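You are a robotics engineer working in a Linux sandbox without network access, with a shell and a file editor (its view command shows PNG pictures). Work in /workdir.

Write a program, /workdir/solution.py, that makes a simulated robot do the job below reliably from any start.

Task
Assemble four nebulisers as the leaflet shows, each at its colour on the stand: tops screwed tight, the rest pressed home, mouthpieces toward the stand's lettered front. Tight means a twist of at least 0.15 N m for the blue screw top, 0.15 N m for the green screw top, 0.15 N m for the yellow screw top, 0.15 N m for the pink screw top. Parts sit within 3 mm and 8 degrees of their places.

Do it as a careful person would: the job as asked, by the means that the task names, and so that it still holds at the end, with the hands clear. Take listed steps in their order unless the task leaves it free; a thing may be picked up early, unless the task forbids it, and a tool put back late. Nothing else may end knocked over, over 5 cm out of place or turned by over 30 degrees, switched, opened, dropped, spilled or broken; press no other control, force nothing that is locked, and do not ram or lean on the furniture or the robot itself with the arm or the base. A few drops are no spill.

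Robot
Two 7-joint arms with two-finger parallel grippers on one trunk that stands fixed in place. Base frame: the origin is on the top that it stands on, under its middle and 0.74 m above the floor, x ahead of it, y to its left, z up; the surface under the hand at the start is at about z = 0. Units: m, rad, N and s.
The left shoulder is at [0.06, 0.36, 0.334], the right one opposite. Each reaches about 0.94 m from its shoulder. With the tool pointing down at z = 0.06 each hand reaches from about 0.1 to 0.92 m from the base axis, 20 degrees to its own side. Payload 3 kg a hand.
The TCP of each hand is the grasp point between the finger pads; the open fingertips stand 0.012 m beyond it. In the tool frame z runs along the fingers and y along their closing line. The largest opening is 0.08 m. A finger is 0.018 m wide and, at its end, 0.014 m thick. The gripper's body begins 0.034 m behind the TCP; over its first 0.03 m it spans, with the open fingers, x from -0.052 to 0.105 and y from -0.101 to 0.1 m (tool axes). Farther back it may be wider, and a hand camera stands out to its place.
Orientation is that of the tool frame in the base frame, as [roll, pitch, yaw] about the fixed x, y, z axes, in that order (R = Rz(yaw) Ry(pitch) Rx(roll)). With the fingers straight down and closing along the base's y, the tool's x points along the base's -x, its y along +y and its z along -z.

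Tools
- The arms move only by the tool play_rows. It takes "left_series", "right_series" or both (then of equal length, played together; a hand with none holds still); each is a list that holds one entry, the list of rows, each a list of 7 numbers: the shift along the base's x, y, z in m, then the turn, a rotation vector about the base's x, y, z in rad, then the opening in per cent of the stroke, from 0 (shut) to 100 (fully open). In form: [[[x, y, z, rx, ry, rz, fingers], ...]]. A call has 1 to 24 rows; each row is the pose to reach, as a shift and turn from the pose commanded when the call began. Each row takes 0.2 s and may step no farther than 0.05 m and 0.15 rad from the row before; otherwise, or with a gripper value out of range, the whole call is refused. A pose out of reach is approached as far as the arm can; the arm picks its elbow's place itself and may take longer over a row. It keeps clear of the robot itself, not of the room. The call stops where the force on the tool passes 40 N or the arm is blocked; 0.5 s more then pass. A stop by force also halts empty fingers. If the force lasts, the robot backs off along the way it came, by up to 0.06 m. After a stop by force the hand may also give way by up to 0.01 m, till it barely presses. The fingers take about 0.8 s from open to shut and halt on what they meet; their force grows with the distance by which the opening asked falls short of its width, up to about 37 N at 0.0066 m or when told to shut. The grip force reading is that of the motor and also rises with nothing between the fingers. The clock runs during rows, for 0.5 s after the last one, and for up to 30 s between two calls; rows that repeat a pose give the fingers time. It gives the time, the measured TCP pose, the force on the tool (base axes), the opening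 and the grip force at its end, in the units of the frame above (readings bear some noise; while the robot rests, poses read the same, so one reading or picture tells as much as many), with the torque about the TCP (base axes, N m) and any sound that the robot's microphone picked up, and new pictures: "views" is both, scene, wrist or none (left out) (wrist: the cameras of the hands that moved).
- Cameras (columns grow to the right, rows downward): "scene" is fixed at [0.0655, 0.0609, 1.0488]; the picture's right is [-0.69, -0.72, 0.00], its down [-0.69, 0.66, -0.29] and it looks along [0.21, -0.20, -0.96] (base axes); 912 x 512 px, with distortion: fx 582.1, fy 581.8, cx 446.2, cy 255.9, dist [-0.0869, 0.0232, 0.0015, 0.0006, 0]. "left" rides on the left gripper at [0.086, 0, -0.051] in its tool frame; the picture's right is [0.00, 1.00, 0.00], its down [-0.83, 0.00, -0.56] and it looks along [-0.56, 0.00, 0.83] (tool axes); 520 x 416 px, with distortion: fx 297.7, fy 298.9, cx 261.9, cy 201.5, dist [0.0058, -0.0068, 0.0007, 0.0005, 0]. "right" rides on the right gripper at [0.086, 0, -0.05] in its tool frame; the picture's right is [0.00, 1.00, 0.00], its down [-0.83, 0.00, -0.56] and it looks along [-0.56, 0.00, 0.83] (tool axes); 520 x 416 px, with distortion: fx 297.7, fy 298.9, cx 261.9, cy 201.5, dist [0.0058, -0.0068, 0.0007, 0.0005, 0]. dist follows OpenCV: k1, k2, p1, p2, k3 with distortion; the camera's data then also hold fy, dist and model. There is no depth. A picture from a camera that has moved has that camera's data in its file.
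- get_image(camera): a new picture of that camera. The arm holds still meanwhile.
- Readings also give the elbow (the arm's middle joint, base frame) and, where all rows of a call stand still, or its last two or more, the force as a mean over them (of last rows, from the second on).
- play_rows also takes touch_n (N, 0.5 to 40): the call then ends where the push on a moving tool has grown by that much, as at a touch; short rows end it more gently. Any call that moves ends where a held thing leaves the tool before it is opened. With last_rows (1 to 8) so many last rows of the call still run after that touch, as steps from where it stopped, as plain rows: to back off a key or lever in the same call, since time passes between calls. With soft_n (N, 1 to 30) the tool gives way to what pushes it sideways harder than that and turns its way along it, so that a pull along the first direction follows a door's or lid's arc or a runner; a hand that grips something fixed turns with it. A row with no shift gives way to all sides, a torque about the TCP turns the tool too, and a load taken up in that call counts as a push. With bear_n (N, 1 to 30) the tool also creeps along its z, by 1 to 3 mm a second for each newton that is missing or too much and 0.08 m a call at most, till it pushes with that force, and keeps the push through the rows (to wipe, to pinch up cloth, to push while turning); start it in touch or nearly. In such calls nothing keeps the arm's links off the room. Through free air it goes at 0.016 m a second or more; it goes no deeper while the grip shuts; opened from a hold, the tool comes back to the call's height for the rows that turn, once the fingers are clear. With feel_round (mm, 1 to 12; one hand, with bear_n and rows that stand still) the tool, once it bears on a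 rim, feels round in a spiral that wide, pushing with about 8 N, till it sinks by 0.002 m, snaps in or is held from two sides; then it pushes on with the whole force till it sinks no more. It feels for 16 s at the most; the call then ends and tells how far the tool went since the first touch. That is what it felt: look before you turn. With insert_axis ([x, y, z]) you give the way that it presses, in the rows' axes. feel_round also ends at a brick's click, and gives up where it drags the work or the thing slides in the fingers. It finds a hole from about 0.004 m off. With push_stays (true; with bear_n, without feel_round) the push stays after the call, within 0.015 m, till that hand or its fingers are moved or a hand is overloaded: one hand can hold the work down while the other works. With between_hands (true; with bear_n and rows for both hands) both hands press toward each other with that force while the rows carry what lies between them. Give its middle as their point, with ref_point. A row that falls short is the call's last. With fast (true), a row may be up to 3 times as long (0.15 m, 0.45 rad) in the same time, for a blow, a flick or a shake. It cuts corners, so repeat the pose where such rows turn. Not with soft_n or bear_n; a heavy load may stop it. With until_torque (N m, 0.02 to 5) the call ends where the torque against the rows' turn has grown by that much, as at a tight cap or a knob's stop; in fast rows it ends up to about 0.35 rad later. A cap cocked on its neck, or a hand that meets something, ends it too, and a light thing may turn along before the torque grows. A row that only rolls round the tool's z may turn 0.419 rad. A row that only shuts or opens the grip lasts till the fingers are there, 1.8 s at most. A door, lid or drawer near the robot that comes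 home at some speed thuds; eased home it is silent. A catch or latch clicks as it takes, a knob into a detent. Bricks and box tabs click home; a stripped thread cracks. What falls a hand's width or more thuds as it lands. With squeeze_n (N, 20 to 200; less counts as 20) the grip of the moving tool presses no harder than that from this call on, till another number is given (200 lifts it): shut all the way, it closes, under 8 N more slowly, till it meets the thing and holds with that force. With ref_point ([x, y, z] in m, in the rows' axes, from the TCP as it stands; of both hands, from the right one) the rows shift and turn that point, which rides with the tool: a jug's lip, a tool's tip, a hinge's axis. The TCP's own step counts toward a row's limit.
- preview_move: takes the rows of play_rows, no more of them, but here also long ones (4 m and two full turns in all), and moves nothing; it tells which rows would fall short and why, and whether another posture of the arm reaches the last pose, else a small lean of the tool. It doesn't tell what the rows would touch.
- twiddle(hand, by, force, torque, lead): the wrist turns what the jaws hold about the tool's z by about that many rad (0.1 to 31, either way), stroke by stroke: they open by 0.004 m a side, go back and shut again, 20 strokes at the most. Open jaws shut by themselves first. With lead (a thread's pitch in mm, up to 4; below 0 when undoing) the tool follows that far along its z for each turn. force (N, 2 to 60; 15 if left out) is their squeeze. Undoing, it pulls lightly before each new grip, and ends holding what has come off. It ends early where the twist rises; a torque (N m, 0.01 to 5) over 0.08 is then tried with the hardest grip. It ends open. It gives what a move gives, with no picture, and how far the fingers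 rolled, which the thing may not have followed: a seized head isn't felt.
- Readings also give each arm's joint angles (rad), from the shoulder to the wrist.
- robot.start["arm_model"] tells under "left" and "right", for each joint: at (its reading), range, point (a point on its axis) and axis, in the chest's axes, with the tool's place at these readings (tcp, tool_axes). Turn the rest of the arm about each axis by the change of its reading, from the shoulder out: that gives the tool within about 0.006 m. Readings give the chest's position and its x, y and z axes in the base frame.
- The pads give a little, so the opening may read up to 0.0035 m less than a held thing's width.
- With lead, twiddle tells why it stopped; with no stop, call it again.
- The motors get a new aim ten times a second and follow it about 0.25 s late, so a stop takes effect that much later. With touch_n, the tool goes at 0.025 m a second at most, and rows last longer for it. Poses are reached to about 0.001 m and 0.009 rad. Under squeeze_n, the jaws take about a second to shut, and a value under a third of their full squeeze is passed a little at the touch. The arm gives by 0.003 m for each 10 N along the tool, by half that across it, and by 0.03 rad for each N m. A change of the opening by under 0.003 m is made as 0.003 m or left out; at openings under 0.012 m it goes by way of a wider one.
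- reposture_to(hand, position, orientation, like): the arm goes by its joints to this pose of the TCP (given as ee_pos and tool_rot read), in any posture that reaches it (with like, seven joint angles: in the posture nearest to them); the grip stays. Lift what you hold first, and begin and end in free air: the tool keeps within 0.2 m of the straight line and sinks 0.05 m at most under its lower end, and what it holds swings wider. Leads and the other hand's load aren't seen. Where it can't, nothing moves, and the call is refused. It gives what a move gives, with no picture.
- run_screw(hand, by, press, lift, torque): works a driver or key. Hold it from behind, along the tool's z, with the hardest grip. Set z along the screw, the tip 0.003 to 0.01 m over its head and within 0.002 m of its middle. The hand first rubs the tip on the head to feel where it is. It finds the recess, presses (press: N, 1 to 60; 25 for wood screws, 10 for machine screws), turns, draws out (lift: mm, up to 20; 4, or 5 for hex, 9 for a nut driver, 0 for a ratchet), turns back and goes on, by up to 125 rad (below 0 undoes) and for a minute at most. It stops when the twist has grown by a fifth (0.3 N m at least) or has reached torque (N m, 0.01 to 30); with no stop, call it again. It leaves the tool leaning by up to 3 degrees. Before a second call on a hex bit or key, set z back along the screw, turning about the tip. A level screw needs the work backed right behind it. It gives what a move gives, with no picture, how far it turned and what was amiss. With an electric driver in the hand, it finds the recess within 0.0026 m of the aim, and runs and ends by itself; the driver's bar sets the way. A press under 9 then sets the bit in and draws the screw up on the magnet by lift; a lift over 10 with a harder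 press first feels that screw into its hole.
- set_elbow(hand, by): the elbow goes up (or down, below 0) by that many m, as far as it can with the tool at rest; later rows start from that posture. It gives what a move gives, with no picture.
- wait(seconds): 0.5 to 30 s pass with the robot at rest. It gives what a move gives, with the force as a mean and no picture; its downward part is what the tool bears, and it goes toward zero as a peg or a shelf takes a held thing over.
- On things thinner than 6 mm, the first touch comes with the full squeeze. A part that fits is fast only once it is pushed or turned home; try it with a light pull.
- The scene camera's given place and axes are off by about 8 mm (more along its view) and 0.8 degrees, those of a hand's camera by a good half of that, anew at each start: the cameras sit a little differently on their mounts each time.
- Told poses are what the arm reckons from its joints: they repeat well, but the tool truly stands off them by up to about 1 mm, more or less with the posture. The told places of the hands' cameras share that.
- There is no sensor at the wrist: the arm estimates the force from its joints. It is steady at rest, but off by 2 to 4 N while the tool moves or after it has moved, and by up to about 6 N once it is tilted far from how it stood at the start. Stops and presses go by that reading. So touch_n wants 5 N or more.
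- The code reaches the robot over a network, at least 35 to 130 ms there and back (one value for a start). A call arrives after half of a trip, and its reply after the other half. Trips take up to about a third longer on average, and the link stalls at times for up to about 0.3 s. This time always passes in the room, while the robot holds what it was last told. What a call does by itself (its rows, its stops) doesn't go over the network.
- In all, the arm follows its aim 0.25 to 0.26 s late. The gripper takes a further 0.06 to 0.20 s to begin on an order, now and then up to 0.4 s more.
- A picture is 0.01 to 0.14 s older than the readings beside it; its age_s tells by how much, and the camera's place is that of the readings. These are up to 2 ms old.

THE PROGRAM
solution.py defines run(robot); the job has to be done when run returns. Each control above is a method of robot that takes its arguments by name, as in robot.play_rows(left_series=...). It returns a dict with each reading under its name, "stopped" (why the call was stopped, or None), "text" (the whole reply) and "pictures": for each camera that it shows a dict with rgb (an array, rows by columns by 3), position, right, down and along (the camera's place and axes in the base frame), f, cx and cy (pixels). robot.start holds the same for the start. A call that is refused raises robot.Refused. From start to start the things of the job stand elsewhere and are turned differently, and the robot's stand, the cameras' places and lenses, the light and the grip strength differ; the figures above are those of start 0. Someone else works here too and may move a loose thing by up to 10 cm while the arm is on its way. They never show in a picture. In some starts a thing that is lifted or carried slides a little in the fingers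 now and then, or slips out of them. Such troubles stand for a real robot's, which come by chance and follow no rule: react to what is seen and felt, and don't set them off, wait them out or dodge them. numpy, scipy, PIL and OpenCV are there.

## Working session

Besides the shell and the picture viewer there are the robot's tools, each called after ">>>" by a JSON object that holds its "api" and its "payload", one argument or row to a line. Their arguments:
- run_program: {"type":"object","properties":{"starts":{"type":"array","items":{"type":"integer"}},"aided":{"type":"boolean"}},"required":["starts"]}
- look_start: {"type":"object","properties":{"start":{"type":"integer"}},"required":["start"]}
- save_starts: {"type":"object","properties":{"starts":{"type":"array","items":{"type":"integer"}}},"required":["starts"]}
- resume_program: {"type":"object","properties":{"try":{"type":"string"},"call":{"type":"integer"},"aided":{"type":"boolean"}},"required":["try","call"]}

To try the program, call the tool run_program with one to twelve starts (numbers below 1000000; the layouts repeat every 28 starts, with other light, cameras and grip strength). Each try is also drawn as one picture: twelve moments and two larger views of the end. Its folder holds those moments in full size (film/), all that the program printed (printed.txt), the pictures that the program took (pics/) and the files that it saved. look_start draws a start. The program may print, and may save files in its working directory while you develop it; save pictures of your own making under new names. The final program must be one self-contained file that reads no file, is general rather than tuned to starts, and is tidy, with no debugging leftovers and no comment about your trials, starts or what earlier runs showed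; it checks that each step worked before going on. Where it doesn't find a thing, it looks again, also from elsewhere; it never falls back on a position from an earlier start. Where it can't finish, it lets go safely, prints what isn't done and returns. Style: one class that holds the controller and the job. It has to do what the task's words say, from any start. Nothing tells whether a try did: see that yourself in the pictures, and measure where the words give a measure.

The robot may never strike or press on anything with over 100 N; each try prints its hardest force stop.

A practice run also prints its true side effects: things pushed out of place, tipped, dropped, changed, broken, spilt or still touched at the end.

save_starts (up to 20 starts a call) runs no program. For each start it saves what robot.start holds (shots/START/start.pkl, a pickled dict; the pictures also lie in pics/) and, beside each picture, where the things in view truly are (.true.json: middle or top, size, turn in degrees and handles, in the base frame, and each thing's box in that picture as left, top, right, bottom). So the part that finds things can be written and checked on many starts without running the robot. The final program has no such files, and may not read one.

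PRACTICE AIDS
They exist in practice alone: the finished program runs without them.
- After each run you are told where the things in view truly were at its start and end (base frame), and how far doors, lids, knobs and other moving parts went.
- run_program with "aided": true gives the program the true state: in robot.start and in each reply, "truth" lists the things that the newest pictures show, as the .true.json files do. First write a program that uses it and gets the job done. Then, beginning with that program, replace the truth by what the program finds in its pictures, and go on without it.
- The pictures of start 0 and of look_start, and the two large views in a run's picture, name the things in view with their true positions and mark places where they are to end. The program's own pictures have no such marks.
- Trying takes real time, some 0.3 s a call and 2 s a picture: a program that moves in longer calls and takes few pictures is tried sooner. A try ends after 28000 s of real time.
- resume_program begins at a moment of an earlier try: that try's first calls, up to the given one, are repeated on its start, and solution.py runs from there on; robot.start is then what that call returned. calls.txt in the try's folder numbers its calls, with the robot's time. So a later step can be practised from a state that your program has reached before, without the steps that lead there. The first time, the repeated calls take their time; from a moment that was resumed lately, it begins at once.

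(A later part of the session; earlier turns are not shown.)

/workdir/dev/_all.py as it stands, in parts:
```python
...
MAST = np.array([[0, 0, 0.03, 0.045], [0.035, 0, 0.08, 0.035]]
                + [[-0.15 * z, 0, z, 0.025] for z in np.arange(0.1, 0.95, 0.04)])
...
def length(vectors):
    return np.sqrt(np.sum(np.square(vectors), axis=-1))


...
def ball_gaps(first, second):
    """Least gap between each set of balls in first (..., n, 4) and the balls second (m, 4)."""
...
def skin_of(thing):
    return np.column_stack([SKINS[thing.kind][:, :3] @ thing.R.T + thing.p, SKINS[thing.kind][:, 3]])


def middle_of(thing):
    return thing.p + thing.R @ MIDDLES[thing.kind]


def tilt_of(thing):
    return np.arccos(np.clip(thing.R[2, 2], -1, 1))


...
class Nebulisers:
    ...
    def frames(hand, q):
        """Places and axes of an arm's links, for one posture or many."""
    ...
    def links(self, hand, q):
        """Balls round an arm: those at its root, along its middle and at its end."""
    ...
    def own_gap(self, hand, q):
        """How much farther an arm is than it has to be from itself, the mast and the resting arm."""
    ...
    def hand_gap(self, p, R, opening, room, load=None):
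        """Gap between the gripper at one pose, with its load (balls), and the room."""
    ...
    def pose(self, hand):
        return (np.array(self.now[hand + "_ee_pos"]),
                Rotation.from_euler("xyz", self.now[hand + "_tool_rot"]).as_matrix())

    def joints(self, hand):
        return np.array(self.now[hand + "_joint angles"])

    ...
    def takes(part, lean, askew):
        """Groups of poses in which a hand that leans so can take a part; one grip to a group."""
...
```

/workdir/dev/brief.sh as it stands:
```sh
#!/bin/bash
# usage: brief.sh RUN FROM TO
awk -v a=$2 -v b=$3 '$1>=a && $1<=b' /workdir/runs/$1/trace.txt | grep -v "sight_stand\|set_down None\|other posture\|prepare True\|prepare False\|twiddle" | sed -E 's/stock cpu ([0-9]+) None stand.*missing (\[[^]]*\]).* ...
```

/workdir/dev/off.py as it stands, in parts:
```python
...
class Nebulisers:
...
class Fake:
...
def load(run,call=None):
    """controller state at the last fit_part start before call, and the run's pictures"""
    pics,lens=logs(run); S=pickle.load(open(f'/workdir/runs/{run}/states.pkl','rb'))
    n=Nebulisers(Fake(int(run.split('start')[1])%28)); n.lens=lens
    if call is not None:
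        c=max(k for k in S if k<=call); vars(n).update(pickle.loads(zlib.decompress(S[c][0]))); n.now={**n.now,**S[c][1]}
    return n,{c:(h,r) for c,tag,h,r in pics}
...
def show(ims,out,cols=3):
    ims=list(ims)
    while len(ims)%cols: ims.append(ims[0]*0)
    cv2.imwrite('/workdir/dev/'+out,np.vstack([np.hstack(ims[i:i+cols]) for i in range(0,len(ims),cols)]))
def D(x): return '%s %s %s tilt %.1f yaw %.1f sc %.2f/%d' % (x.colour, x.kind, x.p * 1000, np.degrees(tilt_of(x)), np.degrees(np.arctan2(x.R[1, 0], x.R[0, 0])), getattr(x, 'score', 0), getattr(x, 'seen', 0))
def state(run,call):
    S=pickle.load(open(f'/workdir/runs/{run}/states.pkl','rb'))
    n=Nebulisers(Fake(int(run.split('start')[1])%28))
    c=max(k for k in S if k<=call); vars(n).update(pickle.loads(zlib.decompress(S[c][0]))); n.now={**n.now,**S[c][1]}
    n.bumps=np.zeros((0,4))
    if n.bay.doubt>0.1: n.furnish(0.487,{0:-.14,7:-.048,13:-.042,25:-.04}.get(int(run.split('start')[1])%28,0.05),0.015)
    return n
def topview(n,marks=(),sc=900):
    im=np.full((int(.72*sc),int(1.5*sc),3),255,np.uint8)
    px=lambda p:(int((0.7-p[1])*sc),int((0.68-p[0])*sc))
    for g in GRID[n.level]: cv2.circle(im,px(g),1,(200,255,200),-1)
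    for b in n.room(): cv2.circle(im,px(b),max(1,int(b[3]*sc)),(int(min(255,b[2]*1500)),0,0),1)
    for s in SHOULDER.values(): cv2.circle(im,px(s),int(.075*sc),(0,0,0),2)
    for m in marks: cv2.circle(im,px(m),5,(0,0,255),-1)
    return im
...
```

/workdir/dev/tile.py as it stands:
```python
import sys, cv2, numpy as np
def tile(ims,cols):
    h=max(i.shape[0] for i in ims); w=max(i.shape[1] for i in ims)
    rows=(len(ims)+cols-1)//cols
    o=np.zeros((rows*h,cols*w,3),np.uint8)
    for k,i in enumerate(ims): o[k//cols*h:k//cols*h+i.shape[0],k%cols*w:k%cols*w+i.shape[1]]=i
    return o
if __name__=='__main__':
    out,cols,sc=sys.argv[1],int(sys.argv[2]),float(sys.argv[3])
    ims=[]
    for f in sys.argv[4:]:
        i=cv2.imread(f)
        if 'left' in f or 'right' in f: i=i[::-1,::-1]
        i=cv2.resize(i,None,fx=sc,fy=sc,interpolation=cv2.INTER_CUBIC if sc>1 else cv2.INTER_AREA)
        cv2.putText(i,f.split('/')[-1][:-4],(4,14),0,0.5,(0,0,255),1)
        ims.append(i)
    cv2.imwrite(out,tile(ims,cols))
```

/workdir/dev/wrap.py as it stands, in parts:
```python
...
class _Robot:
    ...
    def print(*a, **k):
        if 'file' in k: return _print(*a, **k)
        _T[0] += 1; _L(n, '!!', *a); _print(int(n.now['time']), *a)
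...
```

```bash
cd /workdir && dev/brief.sh 033_start49 580 760 200 | grep -v REFUSED | head -50; cat > /tmp/a.py <<'E'
exec(open('/workdir/dev/off.py').read())
for run in sorted(glob.glob('/workdir/runs/03[345]_start*')):
    run=os.path.basename(run)
    try: S=pickle.load(open(f'/workdir/runs/{run}/states.pkl','rb'))
    except Exception as e: continue
    n=Nebulisers(Fake(1))
    for c in S:
        now=S[c][1]
        for k in now:
            if 'out of reach' in k:
                h=k.split()[0]; n.now={**n.now,**now}; q=n.joints(h)
                root,middle,end,gr=n.links(h,q)
                far=np.concatenate([end,gr]); apart=length(far[:,None,:3]-root[None,:,:3])-far[:,3:]-root[None,:,3]
                print(run[:3],run[-2:],c,h[0],n.pose(h)[0]*1000,q,'own %.0f'%(n.own_gap(h,q)*1000),[int(x) for x in np.unravel_index(apart.argmin(),apart.shape)],now[k].split('(',1)[1][7:70])
E
python /tmp/a.py
```

```text
 588 805.8 refit off 1.4 white cone [ 187.8 -367.4 0.1] tilt 0.0 yaw -0.0 sc 0.71/96 truth-est [ 1.2 0.4 -0.1] z [0.0, 0.038] yaw 60.0 tilt 0
 592 808.9 grip False w 0.0252
 592 808.9 == cone pink
 592 808.9 way way right lean -0.35 cost 23.8+3.6 take [ 187.8 -367.4 38.1] put [250.3 -62.5 78.8] 
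 600 818.5 refit off 1.9 white cone [ 187.1 -365.8 -0.8] tilt 0.0 yaw -0.0 sc 0.69/103 truth-est [ 1.9 -1.2 0.8] z [0.0, 0.038] yaw 60.0 tilt 0
 604 821.6 grip False w 0.0252
 604 821.6 == cone pink
 604 821.6 way way right lean -0.35 cost 26.4+3.5 take [ 187.1 -365.8 37.2] put [250.3 -62.5 78.8] 
 613 832.6 refit off 1.6 white cone [ 187. -367.4 -0.6] tilt 0.0 yaw -0.0 sc 0.77/101 truth-est [2. 0.4 0.6] z [0.0, 0.038] yaw 60.0 tilt 0
 617 835.8 grip False w 0.0252
 617 835.8 == cone pink
 617 835.8 way way right lean -0.35 cost 27.1+3.6 take [ 187. -367.4 37.4] put [250.3 -62.5 78.8] 
 625 845.9 refit off 1.5 white cone [ 187.2 -365.9 -0.7] tilt 0.0 yaw -0.0 sc 0.72/102 truth-est [ 1.8 -1.1 0.7] z [0.0, 0.038] yaw 60.0 tilt 0
 629 849.0 grip False w 0.0252
 629 849.0 == cone pink
 629 849.0 way way right lean -0.35 cost 29.3+3.5 take [ 187.2 -365.9 37.3] put [250.3 -62.5 78.8] 
 637 858.7 refit off 1.6 white cone [ 187.6 -367.4 -0.1] tilt 0.0 yaw -0.0 sc 0.75/102 truth-est [1.4 0.4 0.1] z [0.0, 0.038] yaw 60.0 tilt 0
 641 861.8 grip False w 0.0252
 641 861.8 == cone pink
 641 861.8 way way right lean -0.35 cost 29.9+3.6 take [ 187.6 -367.4 37.9] put [250.3 -62.5 78.8] 
 649 871.3 refit off 1.4 white cone [ 187.5 -366. -0.6] tilt 0.0 yaw -0.0 sc 0.74/103 truth-est [ 1.5 -1. 0.6] z [0.0, 0.038] yaw 60.0 tilt 0
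 653 874.4 grip False w 0.0252
 653 874.4 == cone pink
 653 874.4 way way right lean -0.35 cost 32.3+3.5 take [ 187.5 -366. 37.4] put [250.3 -62.5 78.8] 
 665 887.4 refit off 2.9 white cone [ 186.2 -368.2 -2. ] tilt 0.0 yaw -0.0 sc 0.77/101 truth-est [2.8 1.2 2. ] z [0.0, 0.038] yaw 60.0 tilt 0
 669 890.6 grip False w 0.0252
 669 890.6 == cone pink
 669 890.6 way None 
 669 890.6 way way right lean 0.90 cost 9.4+3.1 take [ 190.1 -368.2 34.1] put [378. -63.9 36.1] cpu 4
 679 909.2 refit off 3.6 white cone [ 189.2 -366.7 -1.1] tilt 0.0 yaw -0.0 sc 0.85/57 truth-est [-0.2 -0.3 1.1] z [0.0, 0.038] yaw 60.0 tilt 0
 681 910.4 refit off 0.8 white cone [ 189.4 -366.7 -0.4] tilt 0.0 yaw -0.0 sc 0.93/69 truth-est [-0.4 -0.3 0.4] z [0.0, 0.038] yaw 60.0 tilt 0
 687 917.8 grip True white cone [-25.6 -0.2 25.8] tilt 128.7 yaw -179.8 sc 0.81/204 w 0.0123
 692 924.9 in_hand px 3.0 sc 0.69/40 mid [-10.7 -0.1 13.9] -> [-11. 0. 15.2] tilt 0.3 -> 0.3 truth (array([-10.6, -0.3, 14.1]), 0)
 694 930.6 > play_rows r ['touch_n'] [378.2 -64.1 35.5] F [1.5, 1.0, -1.2] w 0.0123 q7 0.10 touch
 698 935.2 refit off 1.1 white cone [378.2 -60.6 2.1] tilt 0.0 yaw -90.1 sc 0.89/70 truth-est [-0.2 0.6 -2.1] z [0.0, 0.038] yaw -29.0 tilt 0
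 698 935.2 == cone pink
 698 935.2 way way left lean 0.00 cost 0.7+0.7 take [378.2 -60.6 40.1] put [250.3 -62.5 78.8] 
 710 953.2 refit off 2.8 white cone [378.1 -60.3 -0.6] tilt 0.0 yaw -90.1 sc 0.86/87 truth-est [-0.1 0.3 0.6] z [0.0, 0.038] yaw -29.0 tilt 0
 712 954.4 refit off 0.5 white cone [378.1 -60.4 -1.1] tilt 0.0 yaw -90.1 sc 0.81/127 truth-est [-0.1 0.4 1.1] z [0.0, 0.038] yaw -29.0 tilt 0
 716 959.9 grip True white cone [-1. 0. 38.] tilt 179.9 yaw 179.7 sc 0.81/204 w 0.0123
 720 963.6 in_hand px 1.8 sc 0.83/121 mid [-1. 0. 19.] -> [-0.9 -0.3 19.4] tilt 0.2 -> 0.6 truth (array([ 0.3, 0.2, 17.9]), 0)
 722 964.8 in_hand px 2.0 sc 0.81/124 mid [-1. 0. 19.] -> [-0.7 -0.1 19.4] tilt 0.2 -> 0.2 truth (array([ 0.3, 0.3, 17.8]), 0)
 727 972.9 > play_rows l ['touch_n'] [250.6 -63.4 77. ] F [-0.3, 2.0, 2.4] w 0.0123 q7 -0.56 touch
 727 972.9 insert True proud 0.3
 730 977.8 == cone pink
 731 977.8 judge white cone [250. -63.7 38.4] tilt 0.5 yaw -109.7 sc 0.67/99 off [ 0. -0.6 -0.3] truth-est [0.1 0.9 1.6] z [0.04, 0.078] yaw -49.0 tilt 0
 731 977.8 == top blue
 731 977.8 way way left lean 0.00 cost 1.3+0.5 take [413. 386.3 37. ] put [326. 148.7 88.7] 
 739 987.6 refit off 0.8 blue top [412.7 385.6 3.2] tilt 0.0 yaw 0.0 sc 0.87/137 truth-est [-0.7 -0.6 0.6] z [0.004, 0.044] yaw -92.0 tilt 0
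 741 988.8 refit off 0.6 blue top [412.8 385.7 2.6] tilt 0.0 yaw -0.0 sc 0.86/158 truth-est [-0.8 -0.7 1.1] z [0.004, 0.044] yaw -92.0 tilt 0
033 34 249 r [ 207.6 -434.6  108.9] [ 0.98  0.41 -1.64  2.9  -2.42 -0.54 -1.11] own 10 [5, 5] the arm would meet the robot's body; short by 0.018 m and 0.052
033 38 411 r [ 177.8 -317.2   97.8] [-0.05  0.21  0.68  2.84  2.77 -0.51  0.22] own 9 [12, 2] the arm would meet the robot's body; short by 0.019 m and 0.0 r
033 49 443 l [ 188.3 -367.2   87.2] [ 0.49  1.41  1.2   1.44 -0.91  0.91 -0.98] own 6 [0, 10] the arm would meet the robot's body; short by 0.027 m and 0.0 r
033 49 467 r [ 199.2 -382.6  108.2] [-0.59  0.19  0.81  2.83  2.69 -0.56  0.13] own 14 [7, 2] the arm would meet the robot's body; short by 0.026 m and 0.0 r
033 49 478 r [ 187.1 -367.3   95.3] [-1.3   0.4   1.2   2.84  2.7  -0.52  0.88] own 11 [12, 2] the arm would meet the robot's body; short by 0.018 m and 0.0 r
033 49 497 r [ 188.4 -366.1   95.9] [-0.5   0.24  0.82  2.86  2.65 -0.52  0.29] own 12 [7, 2] the arm would meet the robot's body; short by 0.019 m and 0.0 r
033 49 512 r [ 187.1 -368.4   96.7] [-1.32  0.39  1.21  2.85  2.7  -0.52  0.88] own 11 [12, 2] the arm would meet the robot's body; short by 0.019 m and 0.0 r
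033 49 525 r [ 187.7 -366.4   96.1] [-0.46  0.24  0.78  2.85  2.66 -0.52  0.28] own 11 [12, 2] the arm would meet the robot's body; short by 0.018 m and 0.0 r
033 49 537 r [ 187.9 -367.2   95.5] [-1.29  0.39  1.18  2.84  2.71 -0.52  0.86] own 11 [12, 2] the arm would meet the robot's body; short by 0.018 m and 0.0 r
033 49 567 r [ 187.  -365.7   96.9] [-0.5   0.24  0.82  2.85  2.66 -0.53  0.28] own 11 [12, 2] the arm would meet the robot's body; short by 0.018 m and 0.0 r
033 49 579 r [ 187.5 -366.7   95.3] [-1.3   0.4   1.2   2.85  2.69 -0.52  0.89] own 10 [12, 2] the arm would meet the robot's body; short by 0.018 m and 0.0 r
033 49 592 r [ 188.1 -366.5   96. ] [-0.43  0.23  0.75  2.85  2.67 -0.52  0.27] own 12 [12, 2] the arm would meet the robot's body; short by 0.018 m and 0.0 r
033 49 604 r [ 188.  -366.8   95.8] [-1.3   0.39  1.21  2.85  2.69 -0.52  0.9 ] own 11 [12, 2] the arm would meet the robot's body; short by 0.018 m and 0.0 r
033 49 617 r [ 187.3 -366.9  100.7] [-0.06  0.17  0.31  2.84  2.85 -0.5   0.03] own 12 [12, 2] the arm would meet the robot's body; short by 0.021 m and 0.0 r
033 49 629 r [ 187.8 -367.4   95.1] [-1.31  0.4   1.21  2.84  2.68 -0.52  0.9 ] own 11 [12, 2] the arm would meet the robot's body; short by 0.018 m and 0.0 r
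033 49 641 r [ 187.3 -365.5   96.1] [-0.52  0.24  0.84  2.86  2.65 -0.52  0.3 ] own 11 [12, 2] the arm would meet the robot's body; short by 0.018 m and 0.0 r
033 49 653 r [ 188.  -367.6   95.4] [-1.3   0.4   1.2   2.84  2.69 -0.52  0.88] own 12 [12, 2] the arm would meet the robot's body; short by 0.018 m and 0.0 r
033 49 669 r [ 187.6 -366.3  105.7] [-0.16  0.15  0.43  2.84  2.85 -0.52  0.03] own 12 [12, 3] the arm would meet the robot's body; short by 0.024 m and 0.0 r
035 29 610 r [ 296.5 -369.4   99.1] [ 0.89 -1.02 -1.83  2.89  2.49 -0.15 -1.11] own 12 [4, 5] the arm would meet the robot's body; short by 0.018 m and 0.0 r
035 29 620 r [ 296.1 -369.7   99.1] [ 0.88 -1.02 -1.83  2.89  2.47 -0.15 -1.09] own 12 [4, 5] the arm would meet the robot's body; short by 0.017 m and 0.0 r
035 29 634 r [ 296.6 -369.2   98.6] [-1.29 -0.    0.66  3.01 -1.87 -0.26  0.51] own 6 [1, 7] joint 4 at its end (1 is at the shoulder); short by 0.017 m and
035 32 1407 l [189.  290.4 111.8] [-0.63  0.55  1.41  2.85 -0.79  1.55  0.28] own 33 [7, 2] the arm would meet the robot's body; short by 0.028 m and 0.0 r
035 32 1440 l [188.6 291.7 112.4] [-0.64  0.53  1.42  2.86 -0.78  1.55  0.27] own 31 [7, 2] the arm would meet the robot's body; short by 0.027 m and 0.0 r
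035 32 1474 l [189.7 291.9 115.8] [-0.69  0.54  1.46  2.86 -0.78  1.56  0.28] own 32 [7, 2] the arm would meet the robot's body; short by 0.029 m and 0.0 r
035 32 1508 l [189.3 291.3 115.2] [-0.67  0.56  1.44  2.85 -0.79  1.57  0.29] own 33 [7, 2] the arm would meet the robot's body; short by 0.029 m and 0.0 r
035 32 1542 l [189.5 292.3 115.4] [-0.67  0.52  1.45  2.86 -0.77  1.54  0.26] own 32 [7, 2] the arm would meet the robot's body; short by 0.028 m and 0.0 r
035 32 1576 l [189.1 291.1 115.3] [-0.67  0.56  1.44  2.85 -0.79  1.58  0.29] own 32 [7, 2] the arm would meet the robot's body; short by 0.028 m and 0.017
035 32 1610 l [189.7 292.  115.3] [-0.67  0.55  1.45  2.86 -0.79  1.57  0.28] own 32 [7, 2] the arm would meet the robot's body; short by 0.029 m and 0.0 r
035 32 1644 l [189.6 291.6 116.4] [-0.69  0.58  1.46  2.86 -0.8   1.59  0.3 ] own 32 [7, 2] the arm would meet the robot's body; short by 0.029 m and 0.0 r
035 32 1678 l [190.1 291.3 115.6] [-0.67  0.56  1.44  2.85 -0.79  1.57  0.29] own 33 [7, 2] the arm would meet the robot's body; short by 0.029 m and 0.0 r
035 32 1712 l [188.5 291.2 115.4] [-0.66  0.56  1.44  2.86 -0.79  1.57  0.29] own 32 [7, 2] the arm would meet the robot's body; short by 0.028 m and 0.017
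035 32 1746 l [189.2 291.2 116.1] [-0.68  0.56  1.45  2.86 -0.79  1.57  0.29] own 32 [7, 2] the arm would meet the robot's body; short by 0.029 m and 0.0 r
035 32 1780 l [189.1 291.7 116.2] [-0.67  0.56  1.45  2.86 -0.79  1.58  0.29] own 32 [7, 2] the arm would meet the robot's body; short by 0.028 m and 0.0 r
035 32 1814 l [188.9 292.4 115.2] [-0.68  0.55  1.45  2.86 -0.79  1.57  0.28] own 32 [7, 2] the arm would meet the robot's body; short by 0.028 m and 0.0 r
035 32 1848 l [189.3 292.  115.7] [-0.68  0.53  1.46  2.86 -0.78  1.55  0.28] own 32 [7, 2] the arm would meet the robot's body; short by 0.028 m and 0.0 r
035 32 1882 l [189.2 291.8 115.4] [-0.67  0.57  1.44  2.85 -0.79  1.58  0.3 ] own 32 [7, 2] the arm would meet the robot's body; short by 0.028 m and 0.0 r
035 32 1916 l [188.9 290.3 116.1] [-0.68  0.59  1.45  2.85 -0.8   1.6   0.3 ] own 32 [7, 2] the arm would meet the robot's body; short by 0.029 m and 0.0 r
035 32 1950 l [189.7 291.7 116.5] [-0.67  0.55  1.45  2.86 -0.78  1.57  0.28] own 33 [7, 2] the arm would meet the robot's body; short by 0.029 m and 0.017
035 37 853 r [ 253.7 -312.9   94.9] [ 0.78  0.26  0.02  2.75  2.49 -0.52 -0.17] own 19 [7, 2] the arm would meet the robot's body; short by 0.012 m and 0.07 
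035 37 892 r [ 251.5 -314.8   94.9] [ 0.74  0.26  0.07  2.76  2.48 -0.53 -3.28] own 17 [10, 2] the arm would meet the robot's body; short by 0.009 m and 0.035
035 37 926 r [ 252.9 -314.3   95.5] [ 0.76  0.26  0.04  2.75  2.49 -0.53 -3.3 ] own 18 [10, 2] the arm would meet the robot's body; short by 0.01 m and 0.052 
035 37 963 r [ 244.9 -319.1   96.3] [ 0.87  0.27 -0.08  2.75  2.57 -0.53 -0.87] own 13 [7, 3] the arm would meet the robot's body; short by 0.0 m and 0.14 ra
035 37 998 r [ 244.8 -319.7   96.1] [ 0.88  0.27 -0.09  2.75  2.57 -0.53 -0.87] own 13 [7, 3] the arm would meet the robot's body; short by 0.0 m and 0.14 ra
035 37 1034 r [ 244.9 -318.4   96.3] [ 0.79  0.27  0.01  2.75  2.53 -0.54 -1.69] own 15 [11, 2] the arm would meet the robot's body; short by 0.0 m and 0.122 r
035 37 1070 r [ 242.6 -320.1   95.6] [ 0.67  0.28  0.15  2.77  2.47 -0.56 -0.78] own 12 [7, 3] the arm would meet the robot's body; short by 0.0 m and 0.122 r
035 37 1446 r [ 253.5 -312.8   97.8] [ 0.75  0.25  0.07  2.76  2.47 -0.54 -0.14] own 18 [7, 2] the arm would meet the robot's body; short by 0.012 m and 0.07 
035 37 1483 r [ 248.2 -317.3   96.2] [ 0.61  0.27  0.2   2.77  2.44 -0.56 -3.12] own 19 [10, 2] the arm would meet the robot's body; short by 0.005 m and 0.087
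035 37 1516 r [ 243.5 -321.4   95.7] [ 0.69  0.27  0.12  2.77  2.48 -0.56 -0.79] own 13 [7, 3] the arm would meet the robot's body; short by 0.0 m and 0.14 ra
035 37 1553 r [ 243.8 -319.5   97. ] [ 0.59  0.27  0.23  2.77  2.44 -0.57 -3.04] own 18 [10, 2] the arm would meet the robot's body; short by 0.0 m and 0.07 ra
035 37 1590 r [ 243.8 -320.9   95. ] [ 0.69  0.28  0.12  2.76  2.48 -0.56 -0.79] own 13 [7, 3] the arm would meet the robot's body; short by 0.0 m and 0.14 ra
035 37 1621 r [ 243.8 -320.5   96.7] [ 0.67  0.27  0.14  2.77  2.47 -0.56 -3.05] own 18 [10, 2] the arm would meet the robot's body; short by 0.0 m and 0.087 r
035 37 1694 r [ 253.9 -313.7   95.5] [ 0.79  0.26  0.02  2.76  2.49 -0.52 -0.17] own 18 [7, 2] the arm would meet the robot's body; short by 0.012 m and 0.07 
035 37 1731 r [ 244.1 -319.6   96.5] [ 0.59  0.27  0.23  2.77  2.44 -0.57 -3.04] own 18 [10, 2] the arm would meet the robot's body; short by 0.0 m and 0.07 ra
035 37 1769 r [ 244.5 -320.4   95.8] [ 0.68  0.27  0.14  2.77  2.47 -0.56 -0.76] own 13 [7, 3] the arm would meet the robot's body; short by 0.0 m and 0.14 ra
035 37 1804 r [ 244.8 -320.1   96.5] [ 0.63  0.27  0.18  2.77  2.46 -0.56 -3.06] own 18 [10, 2] the arm would meet the robot's body; short by 0.0 m and 0.07 ra
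035 37 1839 r [ 244.5 -321.4   96.1] [ 0.77  0.26  0.03  2.77  2.51 -0.54 -0.83] own 13 [7, 3] the arm would meet the robot's body; short by 0.0 m and 0.14 ra
035 37 1877 r [ 252.1 -314.3   97.2] [ 0.68  0.25  0.14  2.77  2.44 -0.54 -3.23] own 17 [10, 2] the arm would meet the robot's body; short by 0.01 m and 0.052 
035 37 1910 r [ 251.7 -315.5   94.9] [ 0.73  0.26  0.07  2.76  2.48 -0.53 -3.28] own 17 [10, 2] the arm would meet the robot's body; short by 0.009 m and 0.052
035 37 1948 r [ 244.4 -319.2   96.3] [ 0.86  0.27 -0.06  2.75  2.56 -0.53 -0.84] own 12 [7, 3] the arm would meet the robot's body; short by 0.0 m and 0.14 ra
035 37 1983 r [ 245.2 -319.7   96.6] [ 0.85  0.27 -0.06  2.75  2.55 -0.54 -0.84] own 13 [7, 3] the arm would meet the robot's body; short by 0.0 m and 0.14 ra
035 37 2021 r [ 251.7 -315.4   96. ] [ 0.64  0.25  0.18  2.77  2.44 -0.54 -3.2 ] own 17 [10, 2] the arm would meet the robot's body; short by 0.009 m and 0.035
035 37 2090 r [ 244.8 -319.6   96.7] [ 0.7   0.27  0.11  2.77  2.49 -0.55 -3.1 ] own 18 [10, 2] the arm would meet the robot's body; short by 0.0 m and 0.07 ra
035 37 2125 r [ 244.6 -318.9   95.9] [ 0.88  0.27 -0.08  2.75  2.56 -0.53 -0.85] own 13 [7, 3] the arm would meet the robot's body; short by 0.0 m and 0.14 ra
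035 37 2161 r [ 244.6 -318.6   96. ] [ 0.77  0.27  0.03  2.75  2.52 -0.55 -1.67] own 16 [11, 2] the arm would meet the robot's body; short by 0.0 m and 0.122 r
035 37 2200 r [ 243.3 -320.3   95.7] [ 0.75  0.27  0.06  2.76  2.5  -0.55 -0.82] own 12 [7, 3] the arm would meet the robot's body; short by 0.0 m and 0.122 r
035 37 2239 r [ 251.8 -316.2   96. ] [ 0.68  0.25  0.13  2.77  2.45 -0.53 -3.22] own 17 [10, 2] the arm would meet the robot's body; short by 0.008 m and 0.035
035 37 2274 r [ 252.  -315.6   95.8] [ 0.67  0.26  0.13  2.76  2.46 -0.55 -3.24] own 18 [10, 2] the arm would meet the robot's body; short by 0.009 m and 0.035
035 37 2311 r [ 245.1 -319.4   96.5] [ 0.89  0.27 -0.1   2.75  2.57 -0.53 -0.87] own 13 [7, 3] the arm would meet the robot's body; short by 0.0 m and 0.14 ra
035 37 2344 r [ 244.5 -320.6   95.9] [ 0.77  0.27  0.04  2.76  2.51 -0.55 -0.81] own 13 [7, 3] the arm would meet the robot's body; short by 0.0 m and 0.14 ra
035 37 2379 r [ 244.6 -319.2   95.9] [ 0.81  0.27  0.    2.76  2.52 -0.54 -1.65] own 15 [11, 2] the arm would meet the robot's body; short by 0.0 m and 0.14 ra
035 37 2415 r [ 243.  -320.4   96. ] [ 0.68  0.27  0.14  2.77  2.48 -0.56 -0.78] own 12 [7, 3] the arm would meet the robot's body; short by 0.0 m and 0.14 ra
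035 37 2454 r [ 251.  -316.1   96. ] [ 0.69  0.26  0.12  2.77  2.46 -0.54 -3.21] own 17 [10, 2] the arm would meet the robot's body; short by 0.008 m and 0.035
035 37 2489 r [ 250.3 -315.5   96.2] [ 0.68  0.26  0.13  2.76  2.47 -0.55 -3.23] own 18 [10, 2] the arm would meet the robot's body; short by 0.007 m and 0.017
035 37 2526 r [ 244.9 -319.4   96.4] [ 0.87  0.27 -0.08  2.75  2.56 -0.53 -0.86] own 13 [7, 3] the arm would meet the robot's body; short by 0.0 m and 0.14 ra
```

```bash
cd /workdir && cat > /tmp/a.py <<'E'
exec(open('/workdir/dev/off.py').read())
np.set_printoptions(precision=0)
n=Nebulisers(Fake(1))
q=np.array([-0.67,0.55,1.45,2.86,-0.79,1.57,0.29]); h='left'
f=n.frames(h,q); print(f.elbow*1000,f.wrist*1000,f.p*1000,(f.R*100))
root,middle,end,gr=n.links(h,q)
print(root*1000); print(middle*1000); print(end*1000); print(gr*1000)
far=np.concatenate([middle,end,gr]); apart=length(far[:,None,:3]-root[None,:,:3])-far[:,3:]-root[None,:,3]
print(apart*1000)
print(ball_gaps(far,MAST)*1000)
# achieved minima
Q={'left':[],'right':[]}
for run in sorted(glob.glob('/workdir/runs/03[345]_start*')):
    for fn in glob.glob(run+'/log*.pkl'):
        for c,tag,hand,r in pickle.load(open(fn,'rb'))[0]:
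            Q[hand].append(r[hand+'_joint angles'])
pickle.dump(Q,open('/tmp/Q.pkl','wb'))
for h in Q:
    q=np.array(Q[h]); root,middle,end,gr=n.links(h,q)
    far=np.concatenate([end,gr],1); apart=length(far[:,:,None,:3]-root[:,None,:,:3])-far[...,3:]-root[:,None,:,3]
    print(h,len(q)); print(apart.min(0)*1000)
E
python /tmp/a.py
```

```text
[247. 404. 598.] [235. 159. 292.] [190. 291. 116.] [[ -9.  99. -13.]
 [ 49.  16.  86.]
 [ 87.   1. -49.]]
[[ 60. 360.  24.  75.]
 [ 60. 360.  84.  68.]
 [ 60. 360. 144.  60.]
 [ 60. 360. 204.  60.]
 [ 60. 360. 264.  60.]
 [ 97. 313. 334.  57.]
 [ 60. 360. 334.  57.]
 [ 23. 407. 334.  57.]
 [ 93. 386. 402.  58.]
 [121. 409. 462.  58.]
 [150. 431. 522.  58.]]
[[215. 370. 627.  60.]
 [279. 438. 570.  60.]
 [295. 312. 542.  58.]
 [279. 271. 476.  58.]]
[[195. 229. 425.  28.]
 [171. 193. 369.  28.]
 [235. 159. 292.  50.]
 [167. 158. 308.  50.]
 [222.  81. 237.  47.]
 [215. 128. 210.  47.]
 [208. 175. 182.  47.]]
[[124. 224. 147.  34.]
 [174. 232. 148.  34.]
 [223. 240. 148.  34.]
 [272. 247. 149.  34.]
 [190. 281. 223.  22.]
 [201. 219. 117.  25.]
 [190. 287. 118.  20.]]
[[487. 436. 387. 330. 274. 203. 214. 235. 138.  75.  20.]
 [458. 411. 365. 313. 264. 206. 214. 233. 138.  75.  20.]
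 [438. 391. 347. 297. 249. 172. 203. 241. 141.  98.  73.]
 [377. 331. 289. 242. 199. 119. 160. 208. 115.  94.  95.]
 [340. 294. 250. 202. 160.  73. 124. 179. 103. 111. 142.]
 [296. 253. 214. 172. 138.  60. 119. 178. 125. 154. 197.]
 [253. 220. 195. 171. 158. 104. 163. 222. 182. 215. 259.]
 [240. 203. 172. 142. 123.  65. 123. 182. 150. 190. 239.]
 [265. 242. 229. 218. 217. 177. 233. 291. 265. 305. 352.]
 [213. 191. 179. 172. 177. 148. 201. 257. 239. 284. 335.]
 [163. 141. 132. 130. 143. 129. 177. 229. 220. 269. 324.]
 [ 86.  61.  57.  67.  97. 118. 149. 190. 212. 273. 337.]
 [102.  81.  77.  86. 113. 126. 162. 206. 216. 272. 333.]
 [129. 111. 109. 116. 139. 145. 184. 229. 229. 279. 334.]
 [162. 147. 146. 153. 173. 172. 213. 258. 248. 291. 341.]
 [154. 116.  90.  72.  76.  69. 110. 158. 149. 200. 257.]
 [121. 110. 117. 133. 163. 176. 213. 256. 265. 318. 377.]
 [ 82.  65.  71.  92. 129. 159. 185. 221. 238. 293. 352.]]
174.15905098341426
left 3993
[[289. 250. 211. 157. 107.  73.  62.  49.  41.  61. 106.]
 [232. 194. 150. 101.  62.  59.  41.  24.  60. 106. 163.]
 [204. 169. 139. 112.  99.  50. 106.  50. 139. 184. 237.]
 [170. 127.  90.  55.  38.  64.  50.  34.  95. 149. 210.]
 [186. 152. 129. 110.  96.  37.  64.  59.  77. 113. 163.]
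 [169. 141. 125. 108.  78.  44.  63.  55.  98. 147. 203.]
 [137. 122. 121.  91.  73.  55.  80.  68. 131. 186. 245.]
 [109.  91.  74.  56.  60.  62.  93.  70. 154. 215. 280.]
 [ 89.  81.  93.  90.  94.  88. 111. 106. 180. 240. 303.]
 [ 80.  71.  83.  85.  89. 102. 108. 118. 178. 242. 305.]
 [ 76.  66.  63.  59.  63.  71.  97. 111. 160. 222. 287.]
 [ 91.  57.  41.  43.  54.  42.  39.  64. 103. 167. 234.]
 [103. 104.  92.  78.  86. 106. 121. 106. 189. 253. 316.]
 [ 41.  43.  72.  82.  82. 111. 111. 128. 187. 256. 325.]]
right 3851
[[243. 215. 195. 163. 115.  47.  70.  52.  49.  68. 111.]
 [221. 199. 156. 109.  72.  26.  51.  31.  69. 112. 168.]
 [159. 134. 111.  90.  86.  58. 106.  50. 138. 183. 237.]
 [173. 132.  97.  64.  48.  28.  58.  35. 101. 154. 213.]
 [144. 120.  94.  69.  63.  35.  63.  29.  75. 111. 162.]
 [135. 100.  77.  62.  68.  40.  61.  32.  95. 143. 200.]
 [117.  89.  74.  63.  64.  53.  75.  48. 126. 182. 239.]
 [ 65.  46.  38.  40.  55.  93.  97.  69. 162. 225. 286.]
 [ 69.  51.  45.  47.  73. 110. 117.  93. 180. 241. 303.]
 [ 69.  51.  48.  50.  75.  94. 115.  97. 177. 238. 300.]
 [ 63.  43.  44.  47.  59.  66.  96.  84. 159. 219. 274.]
 [ 86.  51.  34.  38.  68.  94.  89.  54. 150. 200. 257.]
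 [ 66.  43.  33.  32.  56.  91. 108.  82. 169. 230. 294.]
 [ 35.  39.  50.  75. 116. 155. 155. 144. 217. 278. 341.]]
```

```bash
cd /workdir && for s in 31 33 34 30; do echo "=== $s"; awk '/DROP/{buf=""} {buf=buf"\n"$0} END{print buf}' runs/035_start$s/trace.txt | grep "best_way\|DROP\|!!\|grip\|way \|doubts\|FAILED" | sed -E 's/ +/ /g' | cut -c1-230 | head -n 11; done
```

```text
=== 31
 274 463.8 DROP pink valve [288.1 191.9 95. ] tilt 43.4 yaw -9.1 sc 0.85/216
 277 468.3 !! pink valve: a part slipped out of the fingers
 315 514.2 doubts [[258, 180, 20]] []
 326 547.8 doubts [[255, 180, 20]] ['pink valve [273.7 186.2 19.7] tilt 89.6 yaw 112.2 sc 0.78/356']
 326 547.8 best_way way green valve(0) left lean 0.00 cost 0.6+0.5 take [339.6 156.1 29. ] put [210. 36. 26.] lean 0.00 tilt 0 tabl 
 341 581.9 grip True green valve [-0.4 -0. 26.5] tilt 179.8 yaw 60.1 sc 0.89/359 w 0.0329
 351 599.3 best_way way yellow top(0) right lean 0.00 cost 1.8+0.7 take [261.8 273.6 40. ] put [354. 60. 37.] lean 0.00 tilt 0 tabl 
 368 626.4 grip True yellow top [-0.5 0. 37.5] tilt 179.8 yaw -30.3 sc 0.89/432 w 0.0211
 378 641.6 best_way None 
 378 641.6 !! pink valve: the part is out of reach
 414 684.2 doubts [[259, 179, 21]] []
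=== 33
 315 515.5 DROP pink valve [285.2 197.6 78.4] tilt 55.2 yaw 15.6 sc 0.77/243
 318 520.2 !! pink valve: a part slipped out of the fingers
 354 561.8 doubts [[257, 240, 29]] ['blue mouthpiece [264.4 240.7 3. ] tilt 0.0 yaw -81.9 sc 0.62/319', 'pink valve [256. 202.8 20.5] tilt 91.1 yaw -92.3 sc 0.79/243']
 364 590.2 doubts [[257, 240, 29]] ['blue mouthpiece [264.6 240.7 3. ] tilt 0.0 yaw -83.9 sc 0.64/410', 'pink valve [256.1 203. 20.1] tilt 90.2 yaw 120.9 sc 0.72/395']
 364 590.2 best_way way white cone(0) right lean 0.00 cost 1.5+0.9 take [340.1 243. 41. ] put [162. 36. 38.] lean 0.00 tilt 0 tabl 
 381 633.3 grip True white cone [ 0.1 0. 38.4] tilt 179.9 yaw -74.9 sc 0.88/252 w 0.0124
 391 648.9 best_way way green valve(0) left lean 0.00 cost 0.8+0.6 take [348.4 183.8 29. ] put [402. 36. 26.] lean 0.00 tilt 0 tabl 
 407 672.4 grip True green valve [-0.3 0. 26.2] tilt 180.0 yaw 179.8 sc 0.80/361 w 0.0329
 417 688.1 best_way way yellow top(0) right lean 0.00 cost 3.1+1.7 take [263. 299.1 40. ] put [ 474. -540. 37.] lean 0.00 tilt 0 tabl cpu 3
 433 714.1 grip True yellow top [ 0.2 0. 36.7] tilt 179.9 yaw -15.1 sc 0.76/436 w 0.0205
 444 733.7 best_way None 
=== 34
 332 597.3 DROP pink valve [293.9 200. 75.6] tilt 40.2 yaw -7.7 sc 0.75/277
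 335 601.6 !! pink valve: a part slipped out of the fingers
 372 646.4 doubts [[231, 216, 21], [375, -10, 87]] ['pink valve [228.1 231.9 32.7] tilt 125.3 yaw 85.0 sc 0.63/267']
 395 699.4 doubts [[322, 183, 22], [379, -7, 75], [231, 217, 22]] ['green valve [322.3 183.3 3. ] tilt 0.0 yaw -0.0 sc 0.63/427']
 395 699.4 best_way way pink valve(0) left lean 0.00 cost 1.7+0.2 take [378.5 -6.5 81.5] put [378.7 -6.9 104.1] lean 0.00 tilt 0 seat 
 416 743.3 !! pink valve: the fingers missed the part
 453 787.5 doubts [[230, 224, 22], [375, -8, 90]] ['pink valve [229.2 239.7 33.6] tilt 127.2 yaw 104.5 sc 0.55/191']
 479 847.4 doubts [[379, -7, 76], [322, 184, 22], [230, 224, 22]] ['pink valve [377.6 -8.1 56.4] tilt 5.7 yaw 21.3 sc 0.71/108', 'green valve [322. 184. 3.] tilt 0.0 yaw -0.0 sc 0.57/411']
 479 847.4 best_way way pink valve(5) left lean 0.00 cost 0.9+0.2 take [379.8 -6.7 82.2] put [378.1 -7.4 103.2] lean 0.00 tilt 0 seat 
 491 882.9 refit FAILED pink valve [376.6 -8.3 55.5] tilt 5.6 yaw 20.7 sc 0.38/42 truth [('jet cone', [0.379, -0.007, 0.059], 0)]
 491 882.9 !! pink valve: a part is not where it was
=== 30
1806 3521.4 DROP blue mouthpiece [216.3 306.3 98.2] tilt 34.1 yaw -96.9 sc 0.83/271
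1809 3525.9 !! blue mouthpiece: a part slipped out of the fingers
1847 3574.6 doubts [[381, 252, 18]] ['blue mouthpiece [364.4 268.4 30.5] tilt 134.5 yaw -139.2 sc 0.84/272']
1856 3599.2 doubts [[382, 253, 18]] ['blue mouthpiece [365.2 268.9 30.5] tilt 134.2 yaw -139.7 sc 0.81/455']
1890 3653.3 doubts [[382, 253, 18]] ['blue mouthpiece [365.2 268.8 30.5] tilt 134.1 yaw -139.6 sc 0.79/476']
1901 3686.9 doubts [[383, 253, 18]] ['blue mouthpiece [365.4 269.1 30.5] tilt 134.1 yaw -139.6 sc 0.79/537']
```

```bash
cd /workdir && cat > /tmp/a.py <<'E'
exec(open('/workdir/dev/off.py').read())
np.set_printoptions(precision=1)
ims=[]
for run,c,kind in (('035_start31',378,'valve'),('035_start33',444,'valve'),('035_start35',1482,'cone'),('035_start37',2489,'cone'),('035_start32',1407,'top')):
    n=state(run,c)
    for part in n.parts:
        if tilt_of(part)>0.3:
            print(run,D(part),'axis',part.R[:,2]*100,'low',skin_of(part)[:,2].min()*1000)
            room=n.room()
            for lean in (0,0.45,-0.45,0.75):
                print('  lean',lean,[round(1000*n.hand_gap(t.p,t.R,t.width+0.012,room),1) for g in n.takes(part,lean,0) for t in g])
    ims.append(topview(n,[middle_of(p) for p in n.parts if tilt_of(p)>0.3],sc=600))
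show(ims,'t.png',2)
E
python /tmp/a.py
```

```text
035_start31 pink valve [273.7 186.2  19.7] tilt 89.6 yaw 112.2 sc 0.78/356 axis [-94.5 -32.7   0.7] low 2.999999999999999
  lean 0 [np.float64(-5.9), np.float64(-6.1), np.float64(-7.2), np.float64(-5.9), np.float64(-6.1), np.float64(-7.2)]
  lean 0.45 [np.float64(-4.7), np.float64(-6.5), np.float64(-7.3), np.float64(-4.5), np.float64(-6.4), np.float64(-7.1)]
  lean -0.45 [np.float64(-4.5), np.float64(-6.4), np.float64(-7.1), np.float64(-4.7), np.float64(-6.5), np.float64(-7.3)]
  lean 0.75 [np.float64(-4.1), np.float64(-6.4), np.float64(-7.3), np.float64(-4.8), np.float64(-6.4), np.float64(-7.2)]
035_start33 pink valve [256.1 203.   20.1] tilt 90.2 yaw 120.9 sc 0.72/395 axis [88.9 45.7 -0.4] low 2.999999999999999
  lean 0 [np.float64(-6.6), np.float64(-6.2), np.float64(-4.4), np.float64(-6.6), np.float64(-6.2), np.float64(-4.4)]
  lean 0.45 [np.float64(-6.3), np.float64(-4.7), np.float64(-4.9), np.float64(-6.0), np.float64(-6.6), np.float64(-5.6)]
  lean -0.45 [np.float64(-6.0), np.float64(-6.6), np.float64(-5.6), np.float64(-6.3), np.float64(-4.7), np.float64(-4.9)]
  lean 0.75 [np.float64(-6.6), np.float64(-4.6), np.float64(-5.4), np.float64(-6.7), np.float64(-4.2), np.float64(-5.4)]
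035_start35 white cone [474.5  26.9  13.9] tilt 94.4 yaw 18.3 sc 0.84/323 axis [-22.8 -97.1  -7.6] low 2.999999999999999
  lean 0 [np.float64(-22.4), np.float64(-19.4), np.float64(-22.4), np.float64(-19.4), np.float64(-23.1), np.float64(-20.6), np.float64(-18.9), np.float64(-23.1), np.float64(-20.6), np.float64(-18.9)]
  lean 0.45 [np.float64(-21.2), np.float64(-20.8), np.float64(-22.8), np.float64(-23.7), np.float64(-21.5), np.float64(-22.9), np.float64(-20.3), np.float64(-22.6), np.float64(-26.0), np.float64(-23.3)]
  lean -0.45 [np.float64(-22.8), np.float64(-23.7), np.float64(-21.2), np.float64(-20.8), np.float64(-22.6), np.float64(-26.0), np.float64(-23.3), np.float64(-21.5), np.float64(-22.9), np.float64(-20.3)]
  lean 0.75 [np.float64(-19.4), np.float64(-21.1), np.float64(-20.9), np.float64(-23.1), np.float64(-22.4), np.float64(-21.3), np.float64(-19.8), np.float64(-24.6), np.float64(-25.1), np.float64(-22.9)]
035_start37 white cone [ 244.2 -321.7   14.4] tilt 97.7 yaw -98.8 sc 0.85/337 axis [  2.3  99.1 -13.4] low 2.999999999999999
  lean 0 [np.float64(-5.3), np.float64(-3.1), np.float64(-5.3), np.float64(-3.1), np.float64(-0.8), np.float64(-0.8), np.float64(0.1), np.float64(-0.8), np.float64(-0.8), np.float64(0.1)]
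  lean 0.45 [np.float64(-3.7), np.float64(-2.3), np.float64(-4.6), np.float64(-2.3), np.float64(-0.8), np.float64(-0.6), np.float64(0.9), np.float64(-0.8), np.float64(-0.7), np.float64(0.6)]
  lean -0.45 [np.float64(-4.6), np.float64(-2.3), np.float64(-9.6), np.float64(-11.5), np.float64(-0.8), np.float64(-0.7), np.float64(0.6), np.float64(-0.8), np.float64(-0.6), np.float64(0.9)]
  lean 0.75 [np.float64(-4.3), np.float64(-2.3), np.float64(-2.7), np.float64(-2.3), np.float64(-0.7), np.float64(-0.7), np.float64(0.2), np.float64(-0.8), np.float64(-0.4), np.float64(1.7)]
035_start37 white cone [370.7 534.   11.8] tilt 95.6 yaw 19.0 sc 0.69/397 axis [-90.7  41.1  -9.7] low 0.8835706215751162
  lean 0 [np.float64(4.3), np.float64(5.4), np.float64(4.3), np.float64(5.4), np.float64(2.6), np.float64(5.3), np.float64(5.3), np.float64(2.6), np.float64(5.3), np.float64(5.3)]
  lean 0.45 [np.float64(4.3), np.float64(5.4), np.float64(4.3), np.float64(5.4), np.float64(2.6), np.float64(5.3), np.float64(5.3), np.float64(2.6), np.float64(5.3), np.float64(5.3)]
  lean -0.45 [np.float64(4.3), np.float64(5.4), np.float64(4.3), np.float64(5.4), np.float64(2.6), np.float64(5.3), np.float64(5.3), np.float64(2.6), np.float64(5.3), np.float64(5.3)]
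  lean 0.75 [np.float64(4.3), np.float64(5.5), np.float64(4.3), np.float64(5.4), np.float64(2.6), np.float64(5.3), np.float64(5.3), np.float64(-1.3), np.float64(0.1), np.float64(1.7)]
035_start32 yellow top [166.3 296.7  28.8] tilt 110.5 yaw -86.7 sc 0.93/443 axis [-15.5  92.4 -35. ] low 2.999999999999999
  lean 0 [np.float64(1.0), np.float64(1.4), np.float64(0.7), np.float64(1.0), np.float64(1.4), np.float64(0.7), np.float64(5.0), np.float64(5.7), np.float64(5.7), np.float64(5.0), np.float64(5.7), np.float64(5.7)]
  lean 0.45 [np.float64(0.8), np.float64(0.1), np.float64(0.1), np.float64(-0.9), np.float64(-0.6), np.float64(0.3), np.float64(5.3), np.float64(5.7), np.float64(5.7), np.float64(5.2), np.float64(5.7), np.float64(5.7)]
  lean -0.45 [np.float64(-0.9), np.float64(-0.6), np.float64(0.3), np.float64(0.8), np.float64(0.1), np.float64(0.1), np.float64(5.2), np.float64(5.7), np.float64(5.7), np.float64(5.3), np.float64(5.7), np.float64(5.7)]
  lean 0.75 [np.float64(0.1), np.float64(-0.0), np.float64(-0.9), np.float64(-0.9), np.float64(-0.9), np.float64(-0.9), np.float64(5.0), np.float64(5.7), np.float64(5.7), np.float64(5.0), np.float64(5.7), np.float64(5.7)]
```

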